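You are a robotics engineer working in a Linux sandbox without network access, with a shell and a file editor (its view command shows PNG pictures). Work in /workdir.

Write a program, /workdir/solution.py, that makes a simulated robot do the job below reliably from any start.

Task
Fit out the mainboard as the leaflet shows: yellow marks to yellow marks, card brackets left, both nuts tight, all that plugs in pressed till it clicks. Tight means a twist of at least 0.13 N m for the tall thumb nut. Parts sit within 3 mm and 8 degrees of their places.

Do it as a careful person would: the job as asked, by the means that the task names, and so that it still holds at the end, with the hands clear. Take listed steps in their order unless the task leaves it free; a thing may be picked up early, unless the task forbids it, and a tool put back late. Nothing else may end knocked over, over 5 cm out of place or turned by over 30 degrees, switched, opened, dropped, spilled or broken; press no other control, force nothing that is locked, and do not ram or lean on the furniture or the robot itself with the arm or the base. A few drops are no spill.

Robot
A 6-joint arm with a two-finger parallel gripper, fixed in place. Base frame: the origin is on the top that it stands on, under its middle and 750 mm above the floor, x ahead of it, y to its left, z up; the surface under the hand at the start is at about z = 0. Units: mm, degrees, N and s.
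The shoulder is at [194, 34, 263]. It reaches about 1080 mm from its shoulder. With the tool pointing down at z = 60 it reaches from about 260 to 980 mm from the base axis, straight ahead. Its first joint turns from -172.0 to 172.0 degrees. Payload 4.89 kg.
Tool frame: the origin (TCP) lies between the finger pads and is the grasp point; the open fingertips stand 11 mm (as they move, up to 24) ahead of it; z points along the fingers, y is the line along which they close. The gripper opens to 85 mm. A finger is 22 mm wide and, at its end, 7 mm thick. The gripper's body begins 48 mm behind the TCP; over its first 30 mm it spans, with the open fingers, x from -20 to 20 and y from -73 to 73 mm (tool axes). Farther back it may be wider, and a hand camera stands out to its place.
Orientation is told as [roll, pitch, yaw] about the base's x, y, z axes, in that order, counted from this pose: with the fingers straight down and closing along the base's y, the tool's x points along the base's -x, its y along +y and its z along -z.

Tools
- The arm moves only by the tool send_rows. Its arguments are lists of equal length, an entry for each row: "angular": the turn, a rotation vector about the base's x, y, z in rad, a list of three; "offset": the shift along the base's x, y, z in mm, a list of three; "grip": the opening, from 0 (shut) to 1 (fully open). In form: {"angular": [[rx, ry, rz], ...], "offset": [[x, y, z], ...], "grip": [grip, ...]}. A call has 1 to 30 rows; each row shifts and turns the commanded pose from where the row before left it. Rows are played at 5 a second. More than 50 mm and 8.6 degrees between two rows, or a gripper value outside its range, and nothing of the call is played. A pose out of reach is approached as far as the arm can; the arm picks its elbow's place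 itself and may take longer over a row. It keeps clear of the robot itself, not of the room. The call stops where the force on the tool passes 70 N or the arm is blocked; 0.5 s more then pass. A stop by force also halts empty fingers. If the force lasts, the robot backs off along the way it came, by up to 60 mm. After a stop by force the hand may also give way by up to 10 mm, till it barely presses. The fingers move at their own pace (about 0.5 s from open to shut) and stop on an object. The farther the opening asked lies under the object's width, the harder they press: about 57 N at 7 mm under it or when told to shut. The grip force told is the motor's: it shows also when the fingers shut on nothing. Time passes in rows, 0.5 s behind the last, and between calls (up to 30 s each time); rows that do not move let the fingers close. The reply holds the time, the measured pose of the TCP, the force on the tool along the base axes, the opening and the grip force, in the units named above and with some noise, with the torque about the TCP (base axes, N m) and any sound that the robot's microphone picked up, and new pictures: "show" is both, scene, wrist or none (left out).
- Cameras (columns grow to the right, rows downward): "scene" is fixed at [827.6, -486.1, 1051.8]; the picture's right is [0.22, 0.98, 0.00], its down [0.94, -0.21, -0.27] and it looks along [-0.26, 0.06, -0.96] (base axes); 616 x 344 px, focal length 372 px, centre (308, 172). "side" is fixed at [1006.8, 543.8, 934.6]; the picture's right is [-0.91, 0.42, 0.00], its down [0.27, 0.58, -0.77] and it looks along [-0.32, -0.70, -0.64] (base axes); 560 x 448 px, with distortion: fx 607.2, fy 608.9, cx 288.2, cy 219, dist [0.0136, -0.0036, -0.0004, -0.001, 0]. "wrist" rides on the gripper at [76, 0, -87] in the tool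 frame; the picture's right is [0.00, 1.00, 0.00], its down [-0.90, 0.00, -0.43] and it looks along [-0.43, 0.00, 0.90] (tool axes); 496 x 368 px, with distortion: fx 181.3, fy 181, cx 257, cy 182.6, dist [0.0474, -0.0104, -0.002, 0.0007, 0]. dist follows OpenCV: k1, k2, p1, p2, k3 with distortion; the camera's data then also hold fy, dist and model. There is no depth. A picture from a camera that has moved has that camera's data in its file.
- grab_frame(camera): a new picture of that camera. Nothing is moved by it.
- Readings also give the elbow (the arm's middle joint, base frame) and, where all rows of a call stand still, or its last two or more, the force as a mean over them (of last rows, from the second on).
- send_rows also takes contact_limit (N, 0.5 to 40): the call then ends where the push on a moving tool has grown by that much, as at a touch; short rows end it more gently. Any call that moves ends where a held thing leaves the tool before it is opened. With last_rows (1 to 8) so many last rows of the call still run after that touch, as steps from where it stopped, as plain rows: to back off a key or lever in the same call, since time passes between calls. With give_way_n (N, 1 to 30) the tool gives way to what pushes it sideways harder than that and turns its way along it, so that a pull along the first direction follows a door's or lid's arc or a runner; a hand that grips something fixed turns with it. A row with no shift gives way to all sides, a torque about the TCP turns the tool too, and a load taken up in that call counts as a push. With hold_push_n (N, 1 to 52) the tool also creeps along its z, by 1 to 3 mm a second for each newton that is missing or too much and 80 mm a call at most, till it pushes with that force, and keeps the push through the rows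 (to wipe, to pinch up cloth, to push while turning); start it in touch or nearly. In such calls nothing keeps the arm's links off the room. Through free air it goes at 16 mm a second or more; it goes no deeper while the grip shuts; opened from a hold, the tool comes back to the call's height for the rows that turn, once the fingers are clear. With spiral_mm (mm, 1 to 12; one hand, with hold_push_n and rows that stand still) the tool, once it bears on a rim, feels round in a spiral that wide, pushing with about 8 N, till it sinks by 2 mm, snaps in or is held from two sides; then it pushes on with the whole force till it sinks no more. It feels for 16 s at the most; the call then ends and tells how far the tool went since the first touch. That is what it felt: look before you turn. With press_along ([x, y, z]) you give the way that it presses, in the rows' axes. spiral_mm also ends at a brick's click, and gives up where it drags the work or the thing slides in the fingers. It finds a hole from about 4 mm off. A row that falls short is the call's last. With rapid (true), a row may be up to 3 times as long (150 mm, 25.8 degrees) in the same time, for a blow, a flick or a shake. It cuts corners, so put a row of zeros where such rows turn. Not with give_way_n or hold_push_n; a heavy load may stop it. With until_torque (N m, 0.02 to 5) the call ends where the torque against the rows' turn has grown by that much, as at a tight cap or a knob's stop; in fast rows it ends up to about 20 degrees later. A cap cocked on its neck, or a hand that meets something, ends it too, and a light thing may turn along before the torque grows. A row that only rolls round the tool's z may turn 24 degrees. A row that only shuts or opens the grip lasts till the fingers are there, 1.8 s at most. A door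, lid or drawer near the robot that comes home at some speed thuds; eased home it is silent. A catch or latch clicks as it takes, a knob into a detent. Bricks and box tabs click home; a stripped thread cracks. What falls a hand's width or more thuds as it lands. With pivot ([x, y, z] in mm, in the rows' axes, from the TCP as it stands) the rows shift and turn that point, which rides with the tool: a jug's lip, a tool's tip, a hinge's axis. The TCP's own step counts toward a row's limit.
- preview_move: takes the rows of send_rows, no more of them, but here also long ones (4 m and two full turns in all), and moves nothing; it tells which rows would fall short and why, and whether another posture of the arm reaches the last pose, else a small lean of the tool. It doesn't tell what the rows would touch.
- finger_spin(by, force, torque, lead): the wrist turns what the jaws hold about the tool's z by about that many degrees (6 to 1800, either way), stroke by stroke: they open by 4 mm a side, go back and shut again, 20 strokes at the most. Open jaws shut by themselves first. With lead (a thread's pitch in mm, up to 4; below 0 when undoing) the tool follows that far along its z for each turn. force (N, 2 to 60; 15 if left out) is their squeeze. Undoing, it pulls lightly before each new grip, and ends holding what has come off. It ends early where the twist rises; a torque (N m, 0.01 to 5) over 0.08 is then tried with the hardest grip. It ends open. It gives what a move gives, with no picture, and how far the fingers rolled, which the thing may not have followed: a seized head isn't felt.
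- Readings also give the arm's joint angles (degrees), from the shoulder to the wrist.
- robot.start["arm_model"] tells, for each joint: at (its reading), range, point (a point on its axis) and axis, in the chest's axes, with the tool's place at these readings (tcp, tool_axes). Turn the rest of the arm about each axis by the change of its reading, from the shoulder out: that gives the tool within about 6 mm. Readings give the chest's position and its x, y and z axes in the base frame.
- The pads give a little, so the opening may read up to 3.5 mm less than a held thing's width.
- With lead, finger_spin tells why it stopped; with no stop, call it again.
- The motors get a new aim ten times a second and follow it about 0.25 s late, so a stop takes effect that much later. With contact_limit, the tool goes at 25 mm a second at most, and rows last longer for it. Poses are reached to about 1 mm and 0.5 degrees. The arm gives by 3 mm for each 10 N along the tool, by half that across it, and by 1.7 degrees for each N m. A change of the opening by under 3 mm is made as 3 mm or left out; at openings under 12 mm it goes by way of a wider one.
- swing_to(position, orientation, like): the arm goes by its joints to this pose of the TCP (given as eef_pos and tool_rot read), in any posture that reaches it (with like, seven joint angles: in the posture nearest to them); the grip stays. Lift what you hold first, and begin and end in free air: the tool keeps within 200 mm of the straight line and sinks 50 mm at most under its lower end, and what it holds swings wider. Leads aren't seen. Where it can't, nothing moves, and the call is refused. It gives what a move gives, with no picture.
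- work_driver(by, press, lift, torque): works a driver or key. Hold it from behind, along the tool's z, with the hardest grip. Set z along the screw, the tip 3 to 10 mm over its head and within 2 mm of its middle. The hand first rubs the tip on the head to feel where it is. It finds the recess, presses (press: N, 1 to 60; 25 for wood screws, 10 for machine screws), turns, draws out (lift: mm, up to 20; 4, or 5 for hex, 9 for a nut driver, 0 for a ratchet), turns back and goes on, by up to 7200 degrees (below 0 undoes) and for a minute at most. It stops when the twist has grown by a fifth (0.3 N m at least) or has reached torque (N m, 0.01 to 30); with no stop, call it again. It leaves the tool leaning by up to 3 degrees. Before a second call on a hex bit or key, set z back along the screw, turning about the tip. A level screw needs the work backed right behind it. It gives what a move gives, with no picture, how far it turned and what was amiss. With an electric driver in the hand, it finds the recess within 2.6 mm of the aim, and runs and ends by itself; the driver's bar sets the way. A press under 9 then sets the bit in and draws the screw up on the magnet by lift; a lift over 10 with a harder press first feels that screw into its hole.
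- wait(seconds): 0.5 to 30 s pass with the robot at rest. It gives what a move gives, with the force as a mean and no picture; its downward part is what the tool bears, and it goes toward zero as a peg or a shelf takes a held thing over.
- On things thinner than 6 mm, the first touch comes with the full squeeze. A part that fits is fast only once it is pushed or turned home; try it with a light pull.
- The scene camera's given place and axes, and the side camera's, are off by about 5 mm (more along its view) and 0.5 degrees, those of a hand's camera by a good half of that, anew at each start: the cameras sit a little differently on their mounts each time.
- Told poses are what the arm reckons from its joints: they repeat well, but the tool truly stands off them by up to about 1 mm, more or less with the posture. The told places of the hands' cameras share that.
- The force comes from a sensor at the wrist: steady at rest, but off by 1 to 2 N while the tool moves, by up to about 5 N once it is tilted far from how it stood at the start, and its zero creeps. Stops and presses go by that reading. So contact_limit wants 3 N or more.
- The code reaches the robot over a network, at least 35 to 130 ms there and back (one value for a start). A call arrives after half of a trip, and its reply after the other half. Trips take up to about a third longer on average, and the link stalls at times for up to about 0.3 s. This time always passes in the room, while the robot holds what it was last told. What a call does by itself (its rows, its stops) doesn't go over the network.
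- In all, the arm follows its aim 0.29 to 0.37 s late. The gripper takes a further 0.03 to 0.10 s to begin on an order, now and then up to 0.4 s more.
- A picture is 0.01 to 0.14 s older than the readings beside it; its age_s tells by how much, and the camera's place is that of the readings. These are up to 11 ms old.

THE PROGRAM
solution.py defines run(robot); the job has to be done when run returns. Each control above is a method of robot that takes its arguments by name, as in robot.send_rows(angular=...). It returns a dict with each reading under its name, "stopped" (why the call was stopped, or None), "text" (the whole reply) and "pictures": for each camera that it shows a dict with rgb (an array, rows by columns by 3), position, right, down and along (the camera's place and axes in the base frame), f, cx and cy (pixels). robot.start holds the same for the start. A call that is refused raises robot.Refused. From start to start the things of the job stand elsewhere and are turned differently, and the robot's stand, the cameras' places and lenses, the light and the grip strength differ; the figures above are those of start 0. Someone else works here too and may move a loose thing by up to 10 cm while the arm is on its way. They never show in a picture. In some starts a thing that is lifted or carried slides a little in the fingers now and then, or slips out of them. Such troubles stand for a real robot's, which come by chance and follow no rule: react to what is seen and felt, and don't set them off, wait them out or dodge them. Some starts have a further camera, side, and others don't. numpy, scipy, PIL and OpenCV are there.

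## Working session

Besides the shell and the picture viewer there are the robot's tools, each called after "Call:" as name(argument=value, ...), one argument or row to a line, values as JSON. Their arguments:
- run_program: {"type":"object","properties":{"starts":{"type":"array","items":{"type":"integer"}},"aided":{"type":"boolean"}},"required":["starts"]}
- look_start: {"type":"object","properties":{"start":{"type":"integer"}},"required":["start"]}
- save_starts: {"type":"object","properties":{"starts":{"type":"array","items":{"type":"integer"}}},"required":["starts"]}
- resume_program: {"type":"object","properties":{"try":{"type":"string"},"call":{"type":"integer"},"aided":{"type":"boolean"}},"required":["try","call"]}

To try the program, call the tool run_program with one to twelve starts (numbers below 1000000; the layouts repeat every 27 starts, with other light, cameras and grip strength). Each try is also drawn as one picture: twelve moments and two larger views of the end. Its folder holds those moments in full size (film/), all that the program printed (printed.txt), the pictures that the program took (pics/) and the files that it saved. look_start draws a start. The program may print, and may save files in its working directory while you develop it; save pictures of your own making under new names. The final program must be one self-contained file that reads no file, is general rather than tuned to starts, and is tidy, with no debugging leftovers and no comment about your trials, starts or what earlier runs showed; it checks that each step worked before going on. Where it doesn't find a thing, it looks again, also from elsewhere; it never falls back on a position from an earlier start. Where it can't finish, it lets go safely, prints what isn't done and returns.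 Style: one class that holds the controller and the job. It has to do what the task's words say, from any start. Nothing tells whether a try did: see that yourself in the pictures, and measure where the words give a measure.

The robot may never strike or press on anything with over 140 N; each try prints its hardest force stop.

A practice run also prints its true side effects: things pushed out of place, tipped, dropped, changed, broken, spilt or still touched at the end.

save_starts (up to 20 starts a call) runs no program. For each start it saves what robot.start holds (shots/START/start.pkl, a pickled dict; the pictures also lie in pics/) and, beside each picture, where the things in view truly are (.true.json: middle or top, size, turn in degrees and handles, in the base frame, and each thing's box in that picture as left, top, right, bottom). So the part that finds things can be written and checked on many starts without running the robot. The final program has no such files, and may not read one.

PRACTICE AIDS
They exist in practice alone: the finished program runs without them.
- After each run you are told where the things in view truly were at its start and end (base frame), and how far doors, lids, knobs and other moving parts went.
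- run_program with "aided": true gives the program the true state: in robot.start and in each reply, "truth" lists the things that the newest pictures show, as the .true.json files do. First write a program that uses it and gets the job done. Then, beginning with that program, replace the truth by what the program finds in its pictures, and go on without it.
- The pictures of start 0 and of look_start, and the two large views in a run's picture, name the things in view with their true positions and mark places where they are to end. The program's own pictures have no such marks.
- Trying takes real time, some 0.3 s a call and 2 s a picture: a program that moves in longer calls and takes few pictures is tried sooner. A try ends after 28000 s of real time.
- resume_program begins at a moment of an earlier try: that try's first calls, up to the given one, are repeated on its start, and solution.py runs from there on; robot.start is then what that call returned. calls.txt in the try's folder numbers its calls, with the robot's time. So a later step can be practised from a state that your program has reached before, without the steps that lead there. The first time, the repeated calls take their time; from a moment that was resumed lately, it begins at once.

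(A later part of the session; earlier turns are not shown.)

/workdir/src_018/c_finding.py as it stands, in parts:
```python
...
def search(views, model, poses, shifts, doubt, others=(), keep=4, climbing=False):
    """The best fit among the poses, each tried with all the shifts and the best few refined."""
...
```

Call:
run_program(
  starts=[109,114,121,130],
  aided=true,
)

```text
start 109: the program ran to its end; ended at 1530 s after 451 calls; force stops 0; side effects: none; picture: runs/018_start109/film.png
truly, at the start (base frame, mm): mainboard middle [545.0, -363.0, 28.0], turned -92.0 degrees; processor middle [661.0, -729.0, 26.0], turned -180.0 degrees; socket frame middle [661.0, -670.0, 27.0], turned 90.0 degrees; heat sink middle [731.0, -490.0, 22.0], turned -180.0 degrees; spacer middle [713.0, -296.0, 13.0], turned 120.0 degrees; spacer middle [767.0, -256.0, 13.0], turned -151.0 degrees; memory stick middle [501.0, -157.0, 32.0], turned 90.0 degrees; memory stick middle [501.0, -119.0, 32.0], turned 90.0 degrees; memory stick middle [501.0, -81.0, 32.0], turned 90.0 degrees; memory stick middle [501.0, -43.0, 32.0], turned 90.0 degrees; graphics card middle [446.0, -701.0, 52.0], turned 90.0 degrees; sound card middle [502.0, -713.0, 52.0], turned 90.0 degrees; network card middle [557.0, -733.0, 52.0], turned 90.0 degrees; beeper middle [684.0, 8.0, 13.0], turned 121.0 degrees; power switch middle [575.0, 79.0, 11.0], turned -134.0 degrees; boot stick middle [636.0, -85.0, 36.0], turned 90.0 degrees
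truly, at the end (base frame, mm): mainboard middle [545.0, -363.0, 28.0], turned -92.0 degrees; processor middle [601.0, -365.0, 28.0], turned -92.0 degrees; socket frame middle [601.0, -365.0, 26.0], turned -92.0 degrees; heat sink middle [602.0, -365.0, 46.0], turned -92.0 degrees; spacer middle [549.0, -363.0, 29.0], turned 28.0 degrees; spacer middle [653.0, -367.0, 29.0], turned 117.0 degrees; memory stick middle [595.0, -307.0, 41.0], turned -92.0 degrees; memory stick middle [596.0, -281.0, 41.0], turned -92.0 degrees; memory stick middle [591.0, -422.0, 41.0], turned -92.0 degrees; memory stick middle [590.0, -448.0, 41.0], turned -92.0 degrees; graphics card middle [501.0, -317.0, 61.0], turned -92.0 degrees; sound card middle [462.0, -303.0, 61.0], turned -92.0 degrees; network card middle [435.0, -282.0, 61.0], turned -92.0 degrees; beeper middle [439.0, -431.0, 33.0], turned -93.0 degrees; power switch middle [437.0, -463.0, 34.0], turned -92.0 degrees; boot stick middle [483.0, -467.0, 45.0], turned -92.0 degrees

start 114: the program ran to its end; ended at 1602 s after 478 calls; force stops 0; side effects: none; picture: runs/018_start114/film.png
truly, at the start (base frame, mm): mainboard middle [546.0, -400.0, 28.0], turned 90.0 degrees; processor middle [661.0, -729.0, 26.0], turned -180.0 degrees; socket frame middle [661.0, -670.0, 27.0], turned 90.0 degrees; heat sink middle [731.0, -490.0, 22.0], turned -180.0 degrees; spacer middle [392.0, -191.0, 13.0], turned 153.0 degrees; spacer middle [646.0, -231.0, 13.0], turned -70.0 degrees; memory stick middle [501.0, -157.0, 32.0], turned 90.0 degrees; memory stick middle [501.0, -119.0, 32.0], turned 90.0 degrees; memory stick middle [501.0, -81.0, 32.0], turned 90.0 degrees; memory stick middle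 [501.0, -43.0, 32.0], turned 90.0 degrees; graphics card middle [446.0, -701.0, 52.0], turned 90.0 degrees; sound card middle [502.0, -713.0, 52.0], turned 90.0 degrees; network card middle [557.0, -733.0, 52.0], turned 90.0 degrees; beeper middle [390.0, -98.0, 13.0], turned 138.0 degrees; power switch middle [671.0, -128.0, 13.0], turned 173.0 degrees; boot stick middle [636.0, -85.0, 36.0], turned 90.0 degrees
truly, at the end (base frame, mm): mainboard middle [547.0, -400.0, 28.0], turned 90.0 degrees; processor middle [491.0, -401.0, 28.0], turned 90.0 degrees; socket frame middle [491.0, -400.0, 26.0], turned 90.0 degrees; heat sink middle [491.0, -400.0, 46.0], turned 90.0 degrees; spacer middle [543.0, -401.0, 29.0], turned -117.0 degrees; spacer middle [439.0, -400.0, 29.0], turned 106.0 degrees; memory stick middle [499.0, -458.0, 41.0], turned 90.0 degrees; memory stick middle [499.0, -484.0, 41.0], turned 90.0 degrees; memory stick middle [499.0, -342.0, 41.0], turned 90.0 degrees; memory stick middle [499.0, -316.0, 41.0], turned 90.0 degrees; graphics card middle [593.0, -444.0, 61.0], turned 90.0 degrees; sound card middle [632.0, -456.0, 61.0], turned 90.0 degrees; network card middle [660.0, -476.0, 61.0], turned 90.0 degrees; beeper middle [651.0, -328.0, 33.0], turned -91.0 degrees; power switch middle [651.0, -296.0, 34.0], turned 90.0 degrees; boot stick middle [605.0, -294.0, 45.0], turned 90.0 degrees
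Setback with the memory stick: stopped in row 12: the held thing left the tool; the commanded pose is now the measured one.
Setback with the memory stick: stopped in row 3: the held thing left the tool; the commanded pose is now the measured one.

start 121: the program ran to its end; ended at 1436 s after 453 calls; force stops 0; side effects: none; picture: runs/018_start121/film.png
truly, at the start (base frame, mm): mainboard middle [546.0, -400.0, 28.0], turned 90.0 degrees; processor middle [661.0, -729.0, 26.0], turned -180.0 degrees; socket frame middle [661.0, -670.0, 27.0], turned 90.0 degrees; heat sink middle [731.0, -490.0, 22.0], turned -180.0 degrees; spacer middle [588.0, -223.0, 13.0], turned -87.0 degrees; spacer middle [547.0, -205.0, 13.0], turned -65.0 degrees; memory stick middle [501.0, -157.0, 32.0], turned 90.0 degrees; memory stick middle [501.0, -119.0, 32.0], turned 90.0 degrees; memory stick middle [501.0, -81.0, 32.0], turned 90.0 degrees; memory stick middle [501.0, -43.0, 32.0], turned 90.0 degrees; graphics card middle [446.0, -701.0, 52.0], turned 90.0 degrees; sound card middle [502.0, -713.0, 52.0], turned 90.0 degrees; network card middle [557.0, -733.0, 52.0], turned 90.0 degrees; beeper middle [635.0, -36.0, 14.0], turned -103.0 degrees; power switch middle [644.0, 69.0, 10.0], turned -36.0 degrees; boot stick middle [636.0, -85.0, 36.0], turned 90.0 degrees
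truly, at the end (base frame, mm): mainboard middle [547.0, -400.0, 28.0], turned 90.0 degrees; processor middle [490.0, -399.0, 28.0], turned 90.0 degrees; socket frame middle [491.0, -400.0, 26.0], turned 89.0 degrees; heat sink middle [490.0, -399.0, 46.0], turned 90.0 degrees; spacer middle [543.0, -399.0, 29.0], turned 63.0 degrees; spacer middle [439.0, -399.0, 29.0], turned -9.0 degrees; memory stick middle [498.0, -458.0, 41.0], turned 90.0 degrees; memory stick middle [498.0, -484.0, 41.0], turned 90.0 degrees; memory stick middle [499.0, -342.0, 41.0], turned 90.0 degrees; memory stick middle [499.0, -316.0, 41.0], turned 90.0 degrees; graphics card middle [592.0, -444.0, 61.0], turned 90.0 degrees; sound card middle [631.0, -456.0, 61.0], turned 90.0 degrees; network card middle [659.0, -476.0, 61.0], turned 90.0 degrees; beeper middle [651.0, -328.0, 33.0], turned -90.0 degrees; power switch middle [651.0, -296.0, 34.0], turned -90.0 degrees; boot stick middle [605.0, -294.0, 45.0], turned 90.0 degrees
Setback with the spacer: it is not where it was.

start 130: the program ran to its end; ended at 1437 s after 471 calls; force stops 0; side effects: none; picture: runs/018_start130/film.png
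truly, at the start (base frame, mm): mainboard middle [546.0, -350.0, 28.0], turned 90.0 degrees; processor middle [661.0, -679.0, 26.0], turned -180.0 degrees; socket frame middle [661.0, -620.0, 27.0], turned 90.0 degrees; heat sink middle [731.0, -440.0, 22.0], turned -180.0 degrees; spacer middle [494.0, -156.0, 13.0], turned -165.0 degrees; spacer middle [693.0, -145.0, 13.0], turned 158.0 degrees; memory stick middle [501.0, -107.0, 32.0], turned 90.0 degrees; memory stick middle [501.0, -69.0, 32.0], turned 90.0 degrees; memory stick middle [501.0, -31.0, 32.0], turned 90.0 degrees; memory stick middle [501.0, 7.0, 32.0], turned 90.0 degrees; graphics card middle [446.0, -651.0, 52.0], turned 90.0 degrees; sound card middle [502.0, -663.0, 52.0], turned 90.0 degrees; network card middle [557.0, -683.0, 52.0], turned 90.0 degrees; beeper middle [615.0, 93.0, 14.0], turned 97.0 degrees; power switch middle [732.0, 30.0, 13.0], turned 128.0 degrees; boot stick middle [636.0, -35.0, 36.0], turned 90.0 degrees
truly, at the end (base frame, mm): mainboard middle [546.0, -350.0, 28.0], turned 90.0 degrees; processor middle [490.0, -350.0, 28.0], turned 90.0 degrees; socket frame middle [490.0, -350.0, 26.0], turned 90.0 degrees; heat sink middle [490.0, -349.0, 46.0], turned 90.0 degrees; spacer middle [542.0, -350.0, 29.0], turned 166.0 degrees; spacer middle [438.0, -350.0, 29.0], turned 159.0 degrees; memory stick middle [498.0, -408.0, 41.0], turned 90.0 degrees; memory stick middle [498.0, -434.0, 41.0], turned 90.0 degrees; memory stick middle [498.0, -292.0, 41.0], turned 90.0 degrees; memory stick middle [498.0, -266.0, 41.0], turned 90.0 degrees; graphics card middle [592.0, -394.0, 61.0], turned 90.0 degrees; sound card middle [631.0, -406.0, 61.0], turned 90.0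 degrees; network card middle [659.0, -426.0, 61.0], turned 90.0 degrees; beeper middle [650.0, -278.0, 33.0], turned -91.0 degrees; power switch middle [651.0, -246.0, 34.0], turned 90.0 degrees; boot stick middle [604.0, -244.0, 45.0], turned 90.0 degrees
Setback with the thumb nut: it is not where it was.
Setback with the thumb nut: it did not stay where it was put.
```

```bash
cd /workdir; for s in 109 114 121 130; do echo == $s; grep -E "SETBACK|HOME|STATE" runs/018_start$s/log.txt | grep -v STATE | cut -c1-150; grep STATE runs/018_start$s/log.txt | tail -1; done; cat lg.py
```

```text
== 109
[69 280s] < make_sure HOME TRUE-EST [0.5 0.1 0.4] tilt 0 yaw -92.0 (est -92)
[83 318s] < make_sure HOME TRUE-EST [ 0.  -0.5 -0.1] tilt 0 yaw 29.0 (est -92)
[95 351s] < make_sure HOME TRUE-EST [ 0.5 -0.5 -0.1] tilt 0 yaw 117.0 (est -92)
[123 414s] < make_sure HOME TRUE-EST [ 0.5 -0.5  0.2] tilt 0 yaw -92.0 (est -92)
[139 453s] < make_sure HOME TRUE-EST [ 1.2 -0.5  0.3] tilt 0 yaw -92.0 (est -92)
[170 668s] < make_sure HOME 
[200 878s] < make_sure HOME 
[213 913s] < make_sure HOME 
[228 956s] < make_sure HOME TRUE-EST [ 0.6 -0.4 -0.3] tilt 0 yaw -92.0 (est -92)
[242 998s] < make_sure HOME TRUE-EST [ 0.6 -0.1 -0.3] tilt 0 yaw -92.0 (est -92)
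[258 1042s] < make_sure HOME TRUE-EST [ 1.  -0.4 -0.3] tilt 0 yaw -92.0 (est -92)
[274 1082s] < make_sure HOME TRUE-EST [ 0.6 -0.2 -0.3] tilt 0 yaw -92.0 (est -92)
[290 1140s] < make_sure HOME 
[306 1180s] < make_sure HOME 
[320 1218s] < make_sure HOME TRUE-EST [ 0.5 -0.2 -0.6] tilt 1 yaw -92.0 (est -92)
[367 1331s] < make_sure HOME TRUE-EST [ 0.4 -0.6  0.1] tilt 1 yaw -92.0 (est -92)
[400 1418s] < make_sure HOME TRUE-EST [ 1.3 -0.8 -0.4] tilt 2 yaw -93.0 (est 88)
[418 1455s] < make_sure HOME TRUE-EST [ 1.1 -0.4 -0.5] tilt 0 yaw -92.0 (est -92)
[433 1490s] < make_sure HOME TRUE-EST [ 0.5 -0.2 -0.5] tilt 0 yaw -92.0 (est -92)
[450 1528s] < make_sure HOME TRUE-EST [ 0.6 -0.4 -0.5] tilt 0 yaw -92.0 (est -92)
[450 1528s] STATE 450 wall 3097s cpu 477s
== 114
[59 194s] < make_sure HOME TRUE-EST [-1.4 -0.6  0.4] tilt 0 yaw 90.0 (est 90)
[71 228s] < make_sure HOME TRUE-EST [-0.1 -0.5 -0.1] tilt 0 yaw -116.0 (est 90)
[87 281s] < make_sure HOME TRUE-EST [-1.1  0.6 -0.1] tilt 0 yaw 106.0 (est 150)
[100 311s] < make_sure HOME TRUE-EST [-0.9 -0.7  0.2] tilt 0 yaw 90.0 (est 90)
[113 338s] < make_sure HOME TRUE-EST [-1.  -0.6  0.3] tilt 0 yaw 90.0 (est 90)
[142 545s] < make_sure HOME 
[159 720s] < make_sure HOME 
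[172 752s] < make_sure HOME 
[195 797s] < make_sure HOME TRUE-EST [-0.9 -0.6 -0.3] tilt 0 yaw 90.0 (est 90)
[212 835s] < make_sure HOME TRUE-EST [-0.9 -0.7 -0.3] tilt 0 yaw 90.0 (est 90)
[219 854s] SETBACK stopped in row 12: the held thing left the tool; the commanded pose is now the measured one
[242 970s] SETBACK stopped in row 3: the held thing left the tool; the commanded pose is now the measured one
[293 1179s] < make_sure HOME TRUE-EST [-1.2 -0.7 -0.3] tilt 2 yaw 90.0 (est 90)
[314 1222s] < make_sure HOME TRUE-EST [-1.1 -0.8 -0.3] tilt 1 yaw 90.0 (est 90)
[332 1265s] < make_sure HOME 
[348 1306s] < make_sure HOME 
[362 1342s] < make_sure HOME TRUE-EST [-0.4  0.5 -0.6] tilt 1 yaw 90.0 (est 90)
[391 1406s] < make_sure HOME TRUE-EST [-1.1 -1.1  0.1] tilt 1 yaw 90.0 (est 90)
[419 1478s] < make_sure HOME TRUE-EST [-0.6 -0.8 -0.4] tilt 0 yaw -91.0 (est -90)
[445 1530s] < make_sure HOME TRUE-EST [-0.7 -0.7 -0.5] tilt 0 yaw 90.0 (est 90)
[461 1566s] < make_sure HOME TRUE-EST [-1.  -0.1 -0.5] tilt 0 yaw 90.0 (est 90)
[477 1601s] < make_sure HOME TRUE-EST [-1.2 -0.1 -0.5] tilt 0 yaw 90.0 (est 90)
[477 1601s] STATE 477 wall 3329s cpu 379s
== 121
[60 192s] < make_sure HOME TRUE-EST [-0.1  0.6  0.5] tilt 0 yaw 90.0 (est 90)
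[73 234s] < make_sure HOME TRUE-EST [-0.3  0.4  0. ] tilt 0 yaw 64.0 (est 150)
[79 266s] SETBACK it is not where it was
[104 337s] < make_sure HOME TRUE-EST [-0.4  0.2  0. ] tilt 0 yaw -9.0 (est 90)
[116 365s] < make_sure HOME TRUE-EST [ 0.9 -0.7  0.3] tilt 0 yaw 90.0 (est 90)
[130 393s] < make_sure HOME TRUE-EST [0.1 0.3 0.4] tilt 0 yaw 90.0 (est 90)
[161 596s] < make_sure HOME 
[191 813s] < make_sure HOME 
[206 847s] < make_sure HOME 
[223 886s] < make_sure HOME TRUE-EST [ 0.7 -0.4 -0.2] tilt 0 yaw 90.0 (est 90)
[237 929s] < make_sure HOME TRUE-EST [ 0.6 -0.4 -0.2] tilt 1 yaw 90.0 (est 90)
[260 974s] < make_sure HOME TRUE-EST [ 0.4 -0.4 -0.2] tilt 0 yaw 90.0 (est 90)
[275 1009s] < make_sure HOME TRUE-EST [ 0.5 -0.3 -0.2] tilt 0 yaw 90.0 (est 90)
[291 1055s] < make_sure HOME 
[306 1093s] < make_sure HOME 
[320 1130s] < make_sure HOME TRUE-EST [ 0.  -0.1 -0.5] tilt 1 yaw 90.0 (est 90)
[346 1189s] < make_sure HOME TRUE-EST [ 0.3 -1.1  0.2] tilt 2 yaw -90.0 (est -90)
[384 1276s] < make_sure HOME TRUE-EST [-0.  -1.  -0.3] tilt 0 yaw -90.0 (est -90)
[411 1344s] < make_sure HOME TRUE-EST [ 0.2 -0.2 -0.4] tilt 0 yaw 90.0 (est 90)
[435 1396s] < make_sure HOME TRUE-EST [-0.1 -0.5 -0.4] tilt 0 yaw 90.0 (est 90)
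[452 1434s] < make_sure HOME TRUE-EST [-0.4 -0.1 -0.4] tilt 0 yaw 90.0 (est 90)
[452 1434s] STATE 452 wall 2912s cpu 187s
== 130
[62 185s] < make_sure HOME TRUE-EST [1.  0.7 0.9] tilt 0 yaw 90.0 (est 90)
[75 223s] < make_sure HOME TRUE-EST [1.1 0.7 0.4] tilt 0 yaw 166.0 (est -30)
[87 258s] < make_sure HOME TRUE-EST [0.8 0.5 0.4] tilt 0 yaw 159.0 (est -0)
[101 288s] < make_sure HOME TRUE-EST [1.2 0.8 0.7] tilt 0 yaw 90.0 (est 90)
[115 316s] < make_sure HOME TRUE-EST [1.1 1.  0.8] tilt 0 yaw 90.0 (est 90)
[124 340s] SETBACK it is not where it was
[164 565s] < make_sure HOME 
[182 612s] SETBACK it did not stay where it was put
[223 857s] < make_sure HOME 
[236 890s] < make_sure HOME 
[251 927s] < make_sure HOME TRUE-EST [2.  0.9 0.2] tilt 0 yaw 90.0 (est 90)
[265 966s] < make_sure HOME TRUE-EST [2.1 1.  0.2] tilt 1 yaw 90.0 (est 90)
[285 1006s] < make_sure HOME TRUE-EST [1.4 0.7 0.2] tilt 1 yaw 90.0 (est 90)
[306 1048s] < make_sure HOME TRUE-EST [1.2 1.3 0.2] tilt 0 yaw 90.0 (est 90)
[325 1096s] < make_sure HOME 
[340 1134s] < make_sure HOME 
[356 1171s] < make_sure HOME TRUE-EST [ 0.8  1.  -0.1] tilt 1 yaw 90.0 (est 90)
[385 1234s] < make_sure HOME TRUE-EST [1.1 1.  0.6] tilt 1 yaw 90.0 (est 90)
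[413 1303s] < make_sure HOME TRUE-EST [0.8 1.2 0.1] tilt 1 yaw -91.0 (est 90)
[429 1336s] < make_sure HOME TRUE-EST [ 1.4  0.8 -0. ] tilt 0 yaw 90.0 (est 90)
[455 1404s] < make_sure HOME TRUE-EST [ 1.3  1.8 -0. ] tilt 0 yaw 90.0 (est 90)
[470 1435s] < make_sure HOME TRUE-EST [ 1.1  1.6 -0. ] tilt 0 yaw 90.0 (est 90)
[470 1435s] STATE 470 wall 2924s cpu 190s
"lg.py RUNGLOB PATTERN [level]: compact log of the sections whose title matches; level 0 key lines, 1 with fits, 2 all"
import sys,re,glob
lev=int(sys.argv[3]) if len(sys.argv)>3 else 1; lim=int(sys.argv[4]) if len(sys.argv)>4 else 10**6
def short(l):
    l=re.sub(r""",? ?'stopped in row \d+': .*$""",'',l.rstrip()); l=re.sub(r"'the tool went since the first touch': \[[^\]]*\],?",'',l)
    l=re.sub(r"""\{?,? ?"joints allow a turn[^\]]*\]\}?""",'',l); l=re.sub(r"\{?'mean force': \[[^\]]*\],?",'',l)
    l=re.sub(r"stopped in row (\d+): the force on the tool changed.*?got",r'TOUCH',l); l=re.sub(r"stopped in row \d+: it sank and bears.*?measured one",'SANK',l)
    l=re.sub(r"; the commanded pose.*?(measured one|tool got)",'',l); l=l.replace("'contact_limit'",'cl').replace("'hold_push_n'",'push').replace("'spiral_mm'",'sp').replace('-> None','').replace("'heard'",'HEARD')
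    l=re.sub(r' T \[[^\]]*\]','',l); l=re.sub(r'(\d\.\d)\d+(?=[ ,\]}])',r'\1',l) if 'score' not in l else re.sub(r'\[[^\]v]*,[^\]]*,[^\]]*,[^\]]*,[^\]]*,[^\]]*\]',lambda m:re.sub(r'(\d\.\d)\d+',r'\1',m.group(0)),l)
    l=re.sub(r'^\[(\d+) \d+s\]',r'\1',l); l=re.sub(r' +',' ',l).replace(', ',',').replace('[ ','[').replace(' ]',']').replace('score ','s').replace('merit ','m').replace('seen ','n').replace('search ','#')
    l=l.replace('{cl: 4} -> TOUCH','touch').replace('REL ','').replace('known True','K').replace('known False','').replace('TRUE-EST','TE').replace('-0.0','0').replace('-0. ','0 ').replace('0.0','0').replace('clicked','cl')
    return l.rstrip(' ,}')
for f in sorted(glob.glob(f'/workdir/runs/{sys.argv[1]}/log.txt')):
    on=sys.argv[2]=='start'; print('#####',f.split('/')[-2]); n=0
    for l in open(f):
        if '=====' in l: on=re.search(sys.argv[2],l.split('=====')[1]) is not None; n=0
        if not on: continue
        if lev<2 and (l.split('] ',1)[-1].startswith('clock') or re.search(r'\]\s+\{\} -> None',l) and 'heard' not in l or 'STATE' in l or '> insert' in l or re.search(r'fit \d+ board',l) or '< pick' in l or '> release' in l or '> let_go' in l or '> mount_part' in l or ("{'contact_limit': 6} -> None" in l)): continue
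        if lev<1 and re.search(r'\]\s+(search|fit) \d',l): continue
        n+=1
        if n<=lim: print(short(l)[:200])
```

View /workdir/runs/018_start109/film.png

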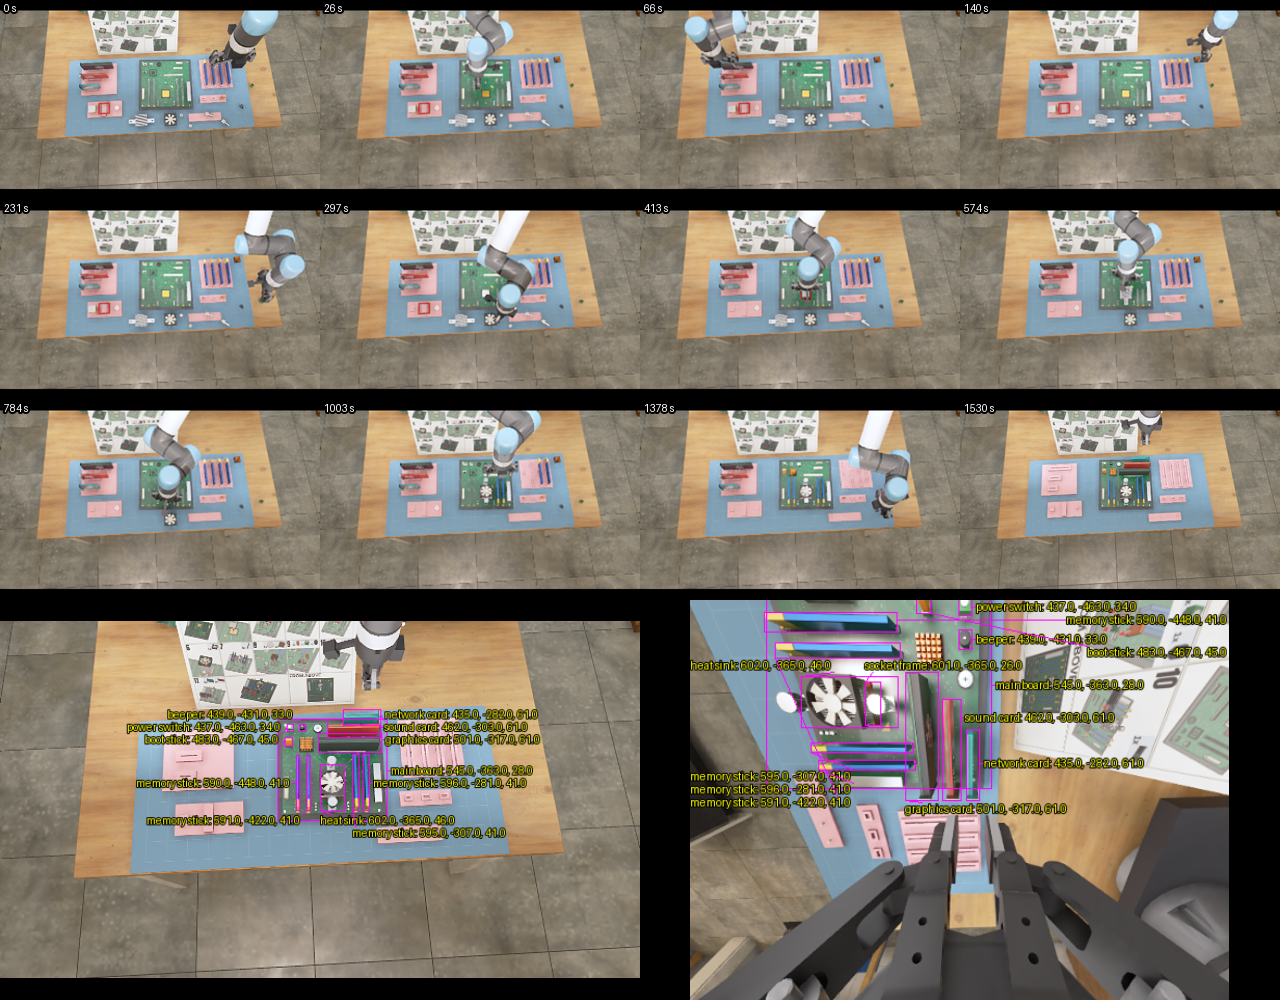

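```bash
cd /workdir; python lg.py '018_start121' 'spacer|graphics|sound' 1; python lg.py '018_start130' 'thumb|sound' 1 | cut -c1-170
```

```text
##### 018_start121
60 ===== spacer
62 < plan_for cpu 76
62 > pick spacer at [176.8 -41.8 6.6] lean 0 tilt 0 w 14.0 area 60 room 3.1
63 #81 spacer v [48] s0.80 n95 m0.71 e0.38 c0.48 [-0.1,0.1,0,0,0,0] lean 0.2
67 inhand 82 spacer v [49] s0.71 n61 [-0.1,0.2,0.1,0,0,0] lean 0.2
69 < line_up [0.2 0.3 29.7] [0 0.1 -0.1]
70 touch [0.2 0.3 0.2] [0 0.1 -0.1] F [0.1,-1.4,1.1] w 12.7
73 #85 spacer v [50] s0.84 n97 m0.79 e0.40 c0.65 [0.1,0.5,0,-0.2,0,0] lean 0.3
73 < sits True cl False TE [-0.1 0.2 0.] tilt 0 yaw 64.0 (est 150)
73 < make_sure HOME TE [-0.3 0.4 0.] tilt 0 yaw 64.0 (est 150)
73 ===== spacer
75 < plan_for cpu 91
75 > pick spacer at [195.1 -0.8 6.7] lean 0 tilt 9 w 14.0 area 48 room 3.2
76 #86 spacer v [53] s0.26 n98 m0.16 e01 c08 [-1.0,1.3,0,0,0,0] lean 0.1
76 > inspect spacer at [195.1 -0.8 6.7] lean 0 K
79 #87 spacer v [54,55,56] s0.16 n271 m09 e02 c00 [3.0,-1.1,-2.0,3.6,2.0,0] lean 4.2
79 #88 spacer v [54,55,56] s0.26 n295 m0.15 e04 c00 [3.3,-7.1,2.3,53.8,46.3,-95.1] lean 62.0
79 #89 spacer v [54,55,56] s0.24 n330 m0.14 e04 c00 [0.6,-3.7,7.9,5.5,41.8,18.1] lean 63.3
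79 < inspect 00
79 SETBACK it is not where it was
80 > find_again spacer
82 #90 spacer v [57] s0.29 n33 m0.23 e09 c0.16 [0.8,3.9,0.2,-0.2,1.5,0] lean 1.6
82 #91 spacer v [58,57] s0.28 n138 m0.14 e02 c01 [-5.8,0,0,1.1,-0.9,0] lean 1.5
82 #92 spacer v [57,58] s0.28 n120 m0.14 e0.10 c01 [-6.1,-2.1,-8.3,78.6,78.6,-62.6] lean 102.9
82 #93 spacer v [57,58] s0.32 n142 m0.14 e08 c01 [2.7,-5.5,1.3,-54.9,52.1,79.1] lean 68.8
82 #94 spacer v [58] s0.46 n52 m0.15 e0.16 c00 [3.0,2.0,-8.8,2.8,5.0,0] lean 5.8
82 #95 spacer v [57,58] s0.20 n131 m0.12 e05 c00 [-6.2,1.0,-19.5,-7.2,23.7,-35.4] lean 44.1
82 #96 spacer v [57,58] s0.47 n90 m0.27 e0.16 c0.10 [1.1,-23.7,-3.0,-60.8,92.1,4.4] lean 128.8
82 #97 spacer v [58] s0.43 n41 m0.15 e0.16 c00 [7.4,5.0,-14.0,37.0,69.8,-77.5] lean 93.0
86 #98 spacer v [62,61] s0.28 n101 m0.24 e05 c0.31 [2.8,-3.8,-0.6,-3.5,-3.6,0] lean 5.1
86 #99 spacer v [59,62,60] s0.29 n142 m0.24 e05 c0.27 [3.2,4.0,-0.7,1.1,-7.5,-0.1] lean 7.6
86 #100 spacer v [61] s0.36 n93 m0.15 e05 c00 [3.5,-4.3,0.3,3.5,-1.7,0] lean 4.0
86 #101 spacer v [61,60] s0.74 n185 m0.72 e0.38 c0.65 [0.5,0.9,0.3,0.7,-1.0,0] lean 1.3
86 > inspect spacer at [188.5 82.5 6.8] lean 1
89 #102 spacer v [63,64,65] s0.77 n355 m0.72 e0.42 c0.52 [-0.2,0,-0.1,-1.1,1.1,0] lean 0.4
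89 < inspect 0.7 lean 0 TE [-0.4 -0.1 0.6] tilt 0 yaw -100 (est -0)
89 < plan_for cpu 108
89 > pick spacer at [188.4 82.7 6.6] lean 0 tilt 9 w 14.0 area 48 room 3.2
90 #103 spacer v [66] s0.85 n98 m0.80 e0.42 c0.65 [-0.1,-0.1,0,0,0,0] lean 0.4
95 inhand 104 spacer v [67] s0.73 n61 [0,0.1,0,0,0,0] lean 0.4
99 < line_up [-0.2 0.4 29.9] [-0.3 0.1 -0.2]
100 touch [0 0.1 15.8] [-0.3 0.1 -0.2] F [-0.3,-0.8,1.1] w 12.7
101 {push: 9.5,sp: 3} -> SANK [-0.2 0.2 -0.2] [-0.3 0. 0.2] F [0.2,-0.4,1.2] w 12.7
104 #107 spacer v [68] s0.81 n85 m0.77 e0.38 c0.70 [0.1,0.6,0,0.1,0.1,0] lean 0.1
104 < sits True cl False TE [-0.2 0.4 0.] tilt 0 yaw -9.0 (est 90)
104 < make_sure HOME TE [-0.4 0.2 0.] tilt 0 yaw -9.0 (est 90)
384 ===== graphics card
386 < plan_for cpu 180
386 > pick graphics card at [-301. 100.3 46.2] lean 1 tilt 1 w 14.7 area 506 room 5.0
387 #169 graphics card v [154] s0.76 n432 m0.79 e0.42 c0.77 [0.1,0.3,0,0,0,0] lean 1.2
391 inhand 170 graphics card v [155] s0.73 n103 [-0.3,0,0,0.8,-0.1,0] lean 0.9
394 < line_up [0 -0.2 8.7] [-0.1 0 0.2]
395 touch [0 0 5.2] [-0.1 0 0.2] F [-1.2,-0.1,-1.3] w 14.9
396 {push: 7.5,sp: 3} [-0.1 0.1 1.2] [0.1 0.6 -0.6] F [-3.6,-4.8,2.3] w 15.2
398 {push: 26.5} [-0.1 0.8 0.7] [0.5 0.2 -0.7] F [-7.8,-0.8,24.1] w 15.2
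400 {push: 40.5} [0 0.6 0.4] [0.3 0.6 -0.7] F [-10.7,2.5,38.7] w 15.2
403 > press_home seat z 23.4 top+tip 123.20
405 touch [587.9,-438.5,111.6] F [-0.7,-0.6,0.8] w 0
406 {push: 29.9} [588.3,-439.3,111.4] F [-7.8,6.7,29.1] w 0
408 touch [588.2,-439.2,111.7] F [-1.3,0,1.6] w 0
409 {push: 49.9} [588.2,-439.0,110.3] F [-13.1,12.8,50.9] w 0 HEARD: 'snap'
411 < press_home height -0.9 cl True
411 < make_sure HOME TE [0.2 -0.2 -0.4] tilt 0 yaw 90 (est 90)
411 ===== sound card
413 < plan_for cpu 183
413 > pick sound card at [-313.5 44.1 45.9] lean 2 tilt 2 w 8.7 area 506 room 24.9
414 #172 sound card v [158] s0.73 n430 m0.71 e0.35 c0.67 [0.6,0,0,0.3,0.2,0] lean 2.1
418 inhand 173 sound card v [159] s0.77 n93 [-0.1,0.1,0,0,0,0] lean 0.2
420 < line_up [0 -0.2 9.2] [0. 0.2 0.1]
421 touch [0.4 0 0.6] [0. 0.1 0.1] F [-0.7,-0.4,0.6] w 8.7
422 {push: 27.1} [0.8 -0.1 0.1] [0.3 -0.1 -0.] F [-7.0,3.2,27.1] w 8.7
424 {push: 41.1} [0.9 -0.3 0.1] [0.3 0. -0.] F [-9.9,7.1,39.5] w 8.7
427 > press_home seat z 23.4 top+tip 123.20
429 touch [626.8,-465.4,111.6] F [-0.7,-0.2,0.8] w 0
430 {push: 29.6} [626.9,-465.6,111.3] F [-8.0,7.2,29.4] w 0
432 touch [626.8,-465.5,111.6] F [-1.1,-0.1,1.4] w 0
433 {push: 49.6} [627.1,-465.8,110.4] F [-12.4,9.8,49.7] w 0 HEARD: 'snap'
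435 < press_home height -0.8 cl True
435 < make_sure HOME TE [-0.1 -0.5 -0.4] tilt 0 yaw 90 (est 90)
##### 018_start130
115 ===== thumb nut
117 < plan_for cpu 74
117 > pick thumb nut at [321.4 -189. 10.6] lean 89 tilt 46 w 21.8 area 62 room 1.2
118 #88 thumb nut v [68] s0.30 n162 m0.12 e05 c03 [-0.6,-1.5,0,0,0,-0.2] lean 89.6
118 > inspect thumb nut at [321.4 -189. 10.6] lean 89 K
121 #89 thumb nut v [69,70,71] s0.30 n673 m0.13 e04 c02 [-3.7,-1.9,1.4,1.7,4.4,-0.6] lean 94.3
121 #90 thumb nut v [69,70,71] s0.40 n800 m0.29 e07 c0.24 [-5.8,7.2,0.1,-92.6,84.6,56.3] lean 116.5
121 #91 thumb nut v [69,70,71] s0.46 n481 m0.44 e0.11 c0.61 [-5.0,18.6,-11.6,3.8,19.0,139.7] lean 28.1
124 #92 thumb nut v [72,73,74] s0.45 n454 m0.44 e0.11 c0.62 [-1.2,-0.4,-2.0,0,4.3,-2.1] lean 27.0
124 #93 thumb nut v [72,73,74] s0.55 n268 m0.47 e0.15 c0.49 [-5.1,4.4,-4.1,-35.0,60.8,50.2] lean 67.6
124 #94 thumb nut v [72,73,74] s0.57 n269 m0.50 e0.11 c0.61 [-0.5,4.1,2.2,160.3,49.7,-28.5] lean 176.4
124 < inspect 00
124 SETBACK it is not where it was
125 > find_again thumb nut
131 #95 thumb nut v [80,79,77] s0.31 n465 m0.19 e04 c04 [-0.7,-1.1,-0.2,-4.8,-0.9,0] lean 4.9
131 #96 thumb nut v [80,79,77] s0.31 n508 m0.19 e04 c04 [-3.4,3.8,0.7,-2.0,-0.1,0] lean 2.0
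131 #97 thumb nut v [77,78,80] s0.72 n547 m0.66 e0.23 c0.74 [-6.7,2.8,-10.1,23.0,87.5,-23.2] lean 89.7
131 > inspect thumb nut at [352.8 -170.3 10.4] lean 90
134 #98 thumb nut v [81,82,83] s0.73 n682 m0.67 e0.25 c0.72 [-0.2,0,-0.3,-0.1,-0.1,-0.2] lean 89.6
134 < inspect 0.6 lean 90
134 < plan_for cpu 88
134 > pick thumb nut at [352.8 -170. 10.1] lean 90 tilt 45 w 21.8 area 106 room 0.9
135 #99 thumb nut v [84] s0.64 n159 m0.61 e0.24 c0.68 [0.8,-0.6,0,0,0,1.1] lean 89.6
138 > set_down at [390. -115. -0.] lean 0 w 20.8
140 inhand 100 thumb nut v [85] s0.74 n96 [-0.1,-0.1,-1.6,-3.9,0,0] lean 3.8
142 {cl: 3.5} -> TOUCH [660.8,21.8,47.1] F [0.2,0.4,-0.2] w 20.8
144 > inspect thumb nut at [390. -115.1 20.6] lean 0 K
147 #101 thumb nut v [86,87,88] s0.78 n556 m0.73 e0.39 c0.60 [-0.5,0.7,0,0.1,0.1,0] lean 0.2
147 < inspect 0.7 lean 0
147 < plan_for cpu 89
147 > pick thumb nut at [390.7 -114.5 20.7] lean 0 tilt 0 w 21.8 area 105 room 32.0
148 #102 thumb nut v [89] s0.80 n146 m0.71 e0.37 c0.51 [0,0.2,0,0,0,0] lean 0.2
152 inhand 103 thumb nut v [90] s0.79 n94 [0,-0.1,0,0,0,0] lean 0.1
156 < line_up [0.4 0.1 13.7] [0 0 0.2]
157 touch [0.3 0.4 4.8] [0.1 -0.1 0.1] F [0.8,-0.3,0] w 21.3
158 finger_spin {'by': 1800,'force': 15,'torque': 0.2,'lead': 0.8} [0.9 0.6 2.0] [0.4 -0.4 170.3] F [0.2,-1.1,-0.8] w 31.7 'fingers rolled': 1090,'strokes': 7
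160 finger_spin {'by': 1800,'force': 15,'torque': 0.2,'lead': 0.8} [0.4 0.8 -0.3] [0.9 -0.9 170.8] F [1.0,-0.7,-0.3] w 31.7 'fingers rolled': 900,'strokes': 6
162 finger_spin {'by': 1800,'force': 15,'torque': 0.2,'lead': 0.8} -> the twist at the wrist rose to the torque asked for [0.8 0.9 1.6] [0.2 -0.4 -126.4] F [0.7,-1.0,-0.9
162 < tighten 2117.0
164 < make_sure HOME
164 ===== thumb nut
166 < plan_for cpu 92
166 > pick thumb nut at [278.6 -228.7 10.1] lean 90 tilt 39 w 21.8 area 76 room 2.2
167 #105 thumb nut v [93] s0.72 n152 m0.59 e0.23 c0.46 [-0.7,-0.5,0,0,0,0] lean 89.8
170 > set_down at [180. -130. 0.] lean 0 w 20.8
172 inhand 106 thumb nut v [94] s0.83 n56 [2.1,4.0,-5.8,12.2,-7.0,0] lean 14.3
174 {cl: 3.5} -> TOUCH [667.0,-186.2,52.6] F [1.4,1.2,-0.4] w 20.8
176 > inspect thumb nut at [179.8 -130.2 20.6] lean 0 K
179 #107 thumb nut v [95,96,97] s0.30 n565 m0.18 e04 c05 [-1.4,2.2,1.4,-2.5,-1.6,0] lean 2.9
179 #108 thumb nut v [95,96,97] s0.37 n638 m0.28 e08 c0.21 [-5.3,7.9,-9.4,-103.6,38.1,103.9] lean 89.8
179 #109 thumb nut v [95,96,97] s0.45 n362 m0.40 e0.14 c0.41 [-8.7,13.9,-22.0,-36.2,16.6,152.2] lean 50.5
182 #110 thumb nut v [98,99,100] s0.44 n404 m0.39 e0.13 c0.43 [-0.2,-0.9,-0.3,-1.8,-0.2,-1.7] lean 51.7
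182 #111 thumb nut v [98,99,100] s0.49 n299 m0.42 e0.15 c0.42 [-3.6,1.3,-4.6,-83.3,22.5,129.3] lean 65.7
182 #112 thumb nut v [98,99,100] s0.50 n217 m0.45 e0.12 c0.56 [-6.3,-2.9,-3.6,29.2,134.9,-16.9] lean 158.7
182 < inspect 00
182 SETBACK it did not stay where it was put
183 > find_again thumb nut
185 #113 thumb nut v [101,102] s0.37 n332 m0.25 e07 c0.11 [2.3,-3.6,0.3,1.0,-0.7,0] lean 1.2
185 #114 thumb nut v [101,102] s0.41 n186 m0.27 e08 c0.10 [4.4,-13.3,-18.2,-132.8,8.7,112.6] lean 99.3
185 > inspect thumb nut at [129. -74.6 19.] lean 99
190 #115 thumb nut v [103,104,105,106] s0.34 n704 m0.25 e07 c0.20 [2.7,0.5,-3.6,-0.2,-0.1,1.6] lean 99.5
190 #116 thumb nut v [103,104,105,106] s0.36 n663 m0.28 e08 c0.21 [9.0,0.1,-12.8,-0.8,91.6,0.7] lean 91.7
190 #117 thumb nut v [103,104,105,106] s0.41 n346 m0.34 e0.10 c0.33 [1.3,-2.6,-13.2,1.6,90.2,-4.0] lean 112.2
190 < inspect 00
190 #118 thumb nut v [101,102] s0.51 n189 m0.46 e0.15 c0.53 [27.3,41.3,-5.1,14.8,-11.5,-47.6] lean 24.7
190 > inspect thumb nut at [183.7 -97.3 33.1] lean 25
193 #119 thumb nut v [108,109,110] s0.35 n511 m0.17 e05 c02 [3.3,1.7,2.6,0.4,-0.2,-0.1] lean 25.2
193 #120 thumb nut v [108,109,110] s0.36 n635 m0.26 e06 c0.19 [9.4,3.0,-6.7,-49.6,96.6,37.1] lean 105.7
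193 #121 thumb nut v [108,109,110] s0.72 n560 m0.61 e0.22 c0.56 [20.3,23.2,-22.7,-21.8,69.9,62.1] lean 90
196 #122 thumb nut v [111,112,113] s0.71 n668 m0.62 e0.23 c0.60 [0,0,-0.1,0.1,0,0] lean 90
196 < inspect 0.6 lean 90
196 < plan_for cpu 124
196 > pick thumb nut at [207. -117.7 10.2] lean 90 tilt 41 w 21.8 area 55 room 1.2
197 #123 thumb nut v [114] s0.65 n143 m0.60 e0.17 c0.74 [0.3,0.5,0,0,0,0] lean 90
200 > set_down at [180. -130. 0.] lean 0 w 21.3
201 inhand 124 thumb nut v [115] s0.75 n80 [-0.4,-0.6,-0.8,-0.3,0.2,0] lean 0.6
203 {cl: 3.5} -> TOUCH [663.5,-188.6,46.3] F [0.2,1.1,-0.6] w 21.3
205 > inspect thumb nut at [180.1 -129.5 20.6] lean 0 K
208 #125 thumb nut v [116,117,118] s0.76 n487 m0.71 e0.36 c0.59 [-0.2,-0.3,-0.4,-0.2,-0.1,0] lean 0.3
208 < inspect 0.7 lean 0
208 < plan_for cpu 126
208 > pick thumb nut at [179.7 -129.3 20.1] lean 0 tilt 0 w 21.8 area 105 room 31.5
209 #126 thumb nut v [119] s0.79 n125 m0.68 e0.32 c0.49 [0,0.7,0,0,0,0] lean 0.3
213 inhand 127 thumb nut v [120] s0.79 n95 [0,-0.1,0,0,-0.1,0] lean 0.2
215 < line_up [0.3 0.4 13.1] [0 -0.2 -0.1]
216 touch [0 0.7 4.3] [0 -0.2 -0.1] F [0.1,-0.7,-0.8] w 21.3
217 finger_spin {'by': 1800,'force': 15,'torque': 0.2,'lead': 0.8} [1.1 0.9 1.2] [-0.2 -1.3 160.4] F [0.6,-0.6,0.1] w 31.7 'fingers rolled': 1100,'strokes': 7
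219 finger_spin {'by': 1800,'force': 15,'torque': 0.2,'lead': 0.8} [0.5 0.8 0.2] [0. 0.3 160.3] F [0.3,-0.6,-0.3] w 31.2 'fingers rolled': 900,'strokes': 6
221 finger_spin {'by': 1800,'force': 15,'torque': 0.2,'lead': 0.8} -> the twist at the wrist rose to the torque asked for [-0.1 1.5 1.8] [0 -0.2 -133.2] F [-0.1,0.2,-0.3]
221 < tighten 2127.0
223 < make_sure HOME
429 ===== sound card
431 < plan_for cpu 186
431 > pick sound card at [-313.5 43.8 46.] lean 1 tilt 1 w 8.7 area 506 room 25.0
432 #168 sound card v [177] s0.77 n474 m0.70 e0.37 c0.53 [0.3,0,0,0.2,0.4,0] lean 1.9
436 inhand 169 sound card v [178] s0.60 n140 [-0.2,-0.2,0,0.4,-0.1,0] lean 0.4
438 < line_up [0.4 -0.2 8.9] [-0.1 0 -0.1]
439 touch [0.1 0.3 4.7] [0.1 0 -0.1] F [1.2,-0.4,-1.1] w 8.8
440 {push: 7.8,sp: 3} [0.1 1.2 0.1] [0.8 -0.1 1.8] F [-1.0,-9.3,6.5] w 9.1
442 {push: 26.8} [0.1 1.3 0.1] [0.7 0 1.9] F [-5.9,-4.5,26.2] w 9.1
444 {push: 40.8} [0.2 1.2 0] [0.7 0 1.9] F [-9.1,-1.1,39.3] w 9.1
447 > press_home seat z 23.0 top+tip 122.80
449 touch [625.1,-417.2,111.3] F [0.5,-1.4,0.6] w 0
450 {push: 28.7} [625.5,-418.0,111.0] F [-5.9,3.2,27.9] w 0
452 touch [625.5,-418.0,111.3] F [0.3,-1.1,1.1] w 0
453 {push: 48.7} [625.8,-417.9,110] F [-11.2,8.1,49.1] w 0 HEARD: 'snap'
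455 < press_home height -0.8 cl True
455 < make_sure HOME TE [1.3 1.8 -0.] tilt 0 yaw 90 (est 90)
```

```bash
cd /workdir; cat > tmp/snaps.py <<'E'
import sys,re,glob
for f in sorted(sum([glob.glob(f'/workdir/runs/{g}/log.txt') for g in sys.argv[1:]],[])):
    o=f.split('/')[-2]+': '
    for l in open(f):
        if '=====' in l: o+=' | '+l.split('=====')[1].strip()[:4]
        if '> press_home' in l: o+=' P'
        if 'SETBACK' in l: o+=' SB'
        m=re.search(r"hold_push_n': ([\d.]+)(, 'spiral)?",l)
        if m:
            F=re.search(r' F \[([^\]]*)\]',l).group(1).split(',')
            o+=' s' if m.group(2) else f' {float(F[2]):.0f}'
        if "'heard'" in l: o+='*' if m else ' *'
    print(o)
E
python tmp/snaps.py '018*' '014*' '016*'; python lg.py '018_start109' 'switch' 1 | cut -c1-170
```

```text
014_start101:  | proc P | spac s | spac | sock | heat | thum | thum SB | fan s* | memo s* | memo s 30* | memo s* | memo s 28 42* | coin SB SB SB SB SB SB SB | chip 29* | boot s 31* | powe s 29* | beep SB s 27* | grap 26 39 P 29 51* | soun * SB SB SB SB SB SB SB | netw 29 40*
014_start12:  | proc P | spac | spac s | sock | heat s | thum | thum | fan s* | memo s 21* | memo s 29* | memo s 30* | memo s 22* | coin P 28* | chip 25* | boot s 30* | powe s 29* | beep s 28 31 P 30 50 48 SB s 29 32 P 30 48 48 SB s 26 31 P 27 46 SB SB SB SB | grap s 25 38 P 28 48* | soun 28 42* | netw s 29 40*
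014_start3:  | proc P | spac SB | spac | sock | heat s | thum SB | thum | fan s* | memo s 29 42* | memo s 28* | memo s 29* | memo s 29* | coin P 29* | chip 30* | boot s 31* | powe s* | beep s 28 31 P 30 2* | grap 28 39* | soun 31 42 P 30 50* | netw 30 41*
014_start5:  | proc P | spac | spac s | sock | heat | thum | thum | fan s 28* | memo s 29* | memo s 31* | memo s 27* | memo s 30* | coin P 30* | chip 31 41* | boot s 28* | powe s 30* | beep SB 30 32 P SB SB SB SB SB SB | grap s 27 40 P 29 50* | soun 30 41* | netw s 30*
016_start11:  SB
016_start15:  | beep SB SB SB SB SB SB s 27 25* | coin SB P 29* | memo SB s 29 42 P 31* | netw SB SB 26 41* | beep * SB
016_start4:  | memo SB s 28 42* | beep SB s 28* | coin SB P 29* | memo SB s 28 41*
016_start8:  | grap SB s 24 37* | soun SB SB SB SB SB SB SB SB SB SB | boot SB 29 s s 29 s 28 29 P SB s 28* | netw SB 29 44*
018_start109:  | proc P | spac | spac | sock s s s | heat | thum | thum | fan s* | memo s 27* | memo s 26* | memo s 27* | memo s 22* | coin P 29* | chip s 27 41* | boot s 28* | powe s 28* | beep s 27* | grap 24 39* | soun 26 41* | netw 27 42*
018_start114:  | proc P | spac | spac s | sock | heat | thum | thum | fan s * | memo s 27 40* | memo s 26* | memo SB SB s 27 41 P 31* | memo s 26 40* | coin P 30* | chip s 28* | boot s 28* | powe s 28* | beep s 28* | grap 26 39 P 29 49* | soun s 26 40* | netw 26 40*
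018_start121:  | proc P | spac | spac SB s | sock | heat | thum | thum | fan s* | memo s 27* | memo s 29* | memo s 26 42* | memo s 22* | coin P 30* | chip s 27* | boot s 27* | powe s 26* | beep s 27* | grap s 24 39 P 29 51* | soun 27 40 P 29 50* | netw 26 41*
018_start130:  | proc P | spac | spac | sock | heat | thum SB | thum SB | fan s * | memo s 28* | memo s* | memo s 22 42* | memo s 26 42* | coin P 30* | chip s 26* | boot s 28* | powe s 28* | beep s 27* | grap 24 38* | soun s 26 39 P 28 49* | netw 26 40*
##### 018_start109
320 ===== power switch
322 > find_again power switch
328 #172 power switch v [131,134,132] s0.40 n452 m0.15 e0.16 c00 [1.6,-0.2,1.4,-3.7,-16.1,-178.2] lean 10.6
328 #173 power switch v [131,132] s0.78 n315 m0.67 e0.33 c0.45 [1.2,10.9,-5.3,-95.7,151.1,1.9] lean 178.3
328 #174 power switch v [131,132] s0.27 n325 m0.13 e07 c01 [-4.5,8.1,-5.5,-107.9,73.9,66.6] lean 117.3
328 #175 power switch v [131] s0.29 n119 m0.15 e0.14 c00 [0.9,-2.9,-9.1,-128.8,16.7,117.9] lean 95.4
328 #176 power switch v [131,134] s0.30 n249 m0.15 e0.13 c00 [5.3,8.7,-0.3,123.6,-130.4,4.6] lean 177.1
328 > inspect power switch at [510.9 -115.8 5.4] lean 178
331 #177 power switch v [135,136,137] s0.73 n643 m0.67 e0.35 c0.50 [0,-0.4,0.2,-1.0,-0.1,0.8] lean 179.2
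331 #178 power switch v [135,136,137] s0.73 n642 m0.67 e0.35 c0.51 [0,-0.4,0.3,-96.8,150.8,0.5] lean 179.2
331 < inspect 0.6 lean 179 TE [0.7 -0.2 -0.4] tilt 180 yaw -115.0 (est -114)
331 < plan_for cpu 447
331 > pick power switch at [510.4 -115.8 5.7] lean 179 tilt 47 w 14.0 area 134 room 1.7
332 #179 power switch v [138] s0.78 n130 m0.67 e0.27 c0.56 [0,0.3,0,0,0,-0.3] lean 179.3
335 > set_down at [354.6 -130.6 11.9] lean 90 w 14.0
336 inhand 180 power switch v [139] s0.82 n80 [0,0,-0.6,0,0,0] lean 90.3
338 {cl: 3.5} -> TOUCH [673.3,-46.8,31.4] F [1.1,-0.4,-0.5] w 14.0
340 > inspect power switch at [359.7 -140.4 8.1] lean 90 K
343 #181 power switch v [140,141,142] s0.67 n511 m0.69 e0.35 c0.72 [-0.7,0,0,0.3,1.1,-0.4] lean 90.8
343 < inspect 0.6 lean 91 TE [0.8 -0.4 0.2] tilt 90 yaw 2.0 (est 163)
343 < plan_for cpu 449
343 > pick power switch at [359.6 -139.7 8.1] lean 91 tilt 46 w 14.0 area 146 room 0.9
344 #182 power switch v [143] s0.68 n108 m0.62 e0.25 c0.62 [0.8,0.7,0,0,0,0] lean 90.8
347 > set_down at [360. -140. 0.1] lean 0 w 14.0
348 inhand 183 power switch v [144] s0.57 n92 [0,-0.2,-0.6,-0.8,0,0] lean 1.0
350 {cl: 3.5} -> TOUCH [685.6,-57.0,32.7] F [0.7,-0.9,0.6] w 14.0
352 > inspect power switch at [359.9 -140. 10.9] lean 0 K
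355 #184 power switch v [145,146,147] s0.67 n564 m0.71 e0.38 c0.74 [-0.3,0.5,0.2,1.2,1.6,-0.7] lean 1.9
355 < inspect 0.7 lean 2 TE [0.8 -0.3 0.1] tilt 0 yaw 90 (est 89)
355 < plan_for cpu 451
355 > pick power switch at [360.5 -139.7 11.2] lean 2 tilt 7 w 16.0 area 134 room 13.7
356 #185 power switch v [148] s0.66 n140 m0.68 e0.35 c0.71 [-0.4,0.1,0,0,0,0.1] lean 1.9
360 inhand 186 power switch v [149] s0.56 n117 [0,0,0,0,0.1,0] lean 0.2
361 < line_up [0.2 -0.3 8.2] [0 -0.3 0.]
362 touch [0.3 -0.2 6.4] [0 -0.3 0.] F [0.4,0.1,0.8] w 16.0
363 {push: 9.6,sp: 3} -> SANK [1.3 -0.7 5.0] [-0.5 -0.5 0.1] F [0.5,-1.2,0.6] w 16.0
364 {push: 28.6} [1.6 -0.6 -0.2] [-0.5 -0.3 0.] F [-4.5,7.0,27.5] w 16.0 HEARD: 'snap'
367 < make_sure HOME TE [0.4 -0.6 0.1] tilt 1 yaw -92.0 (est -92)
```

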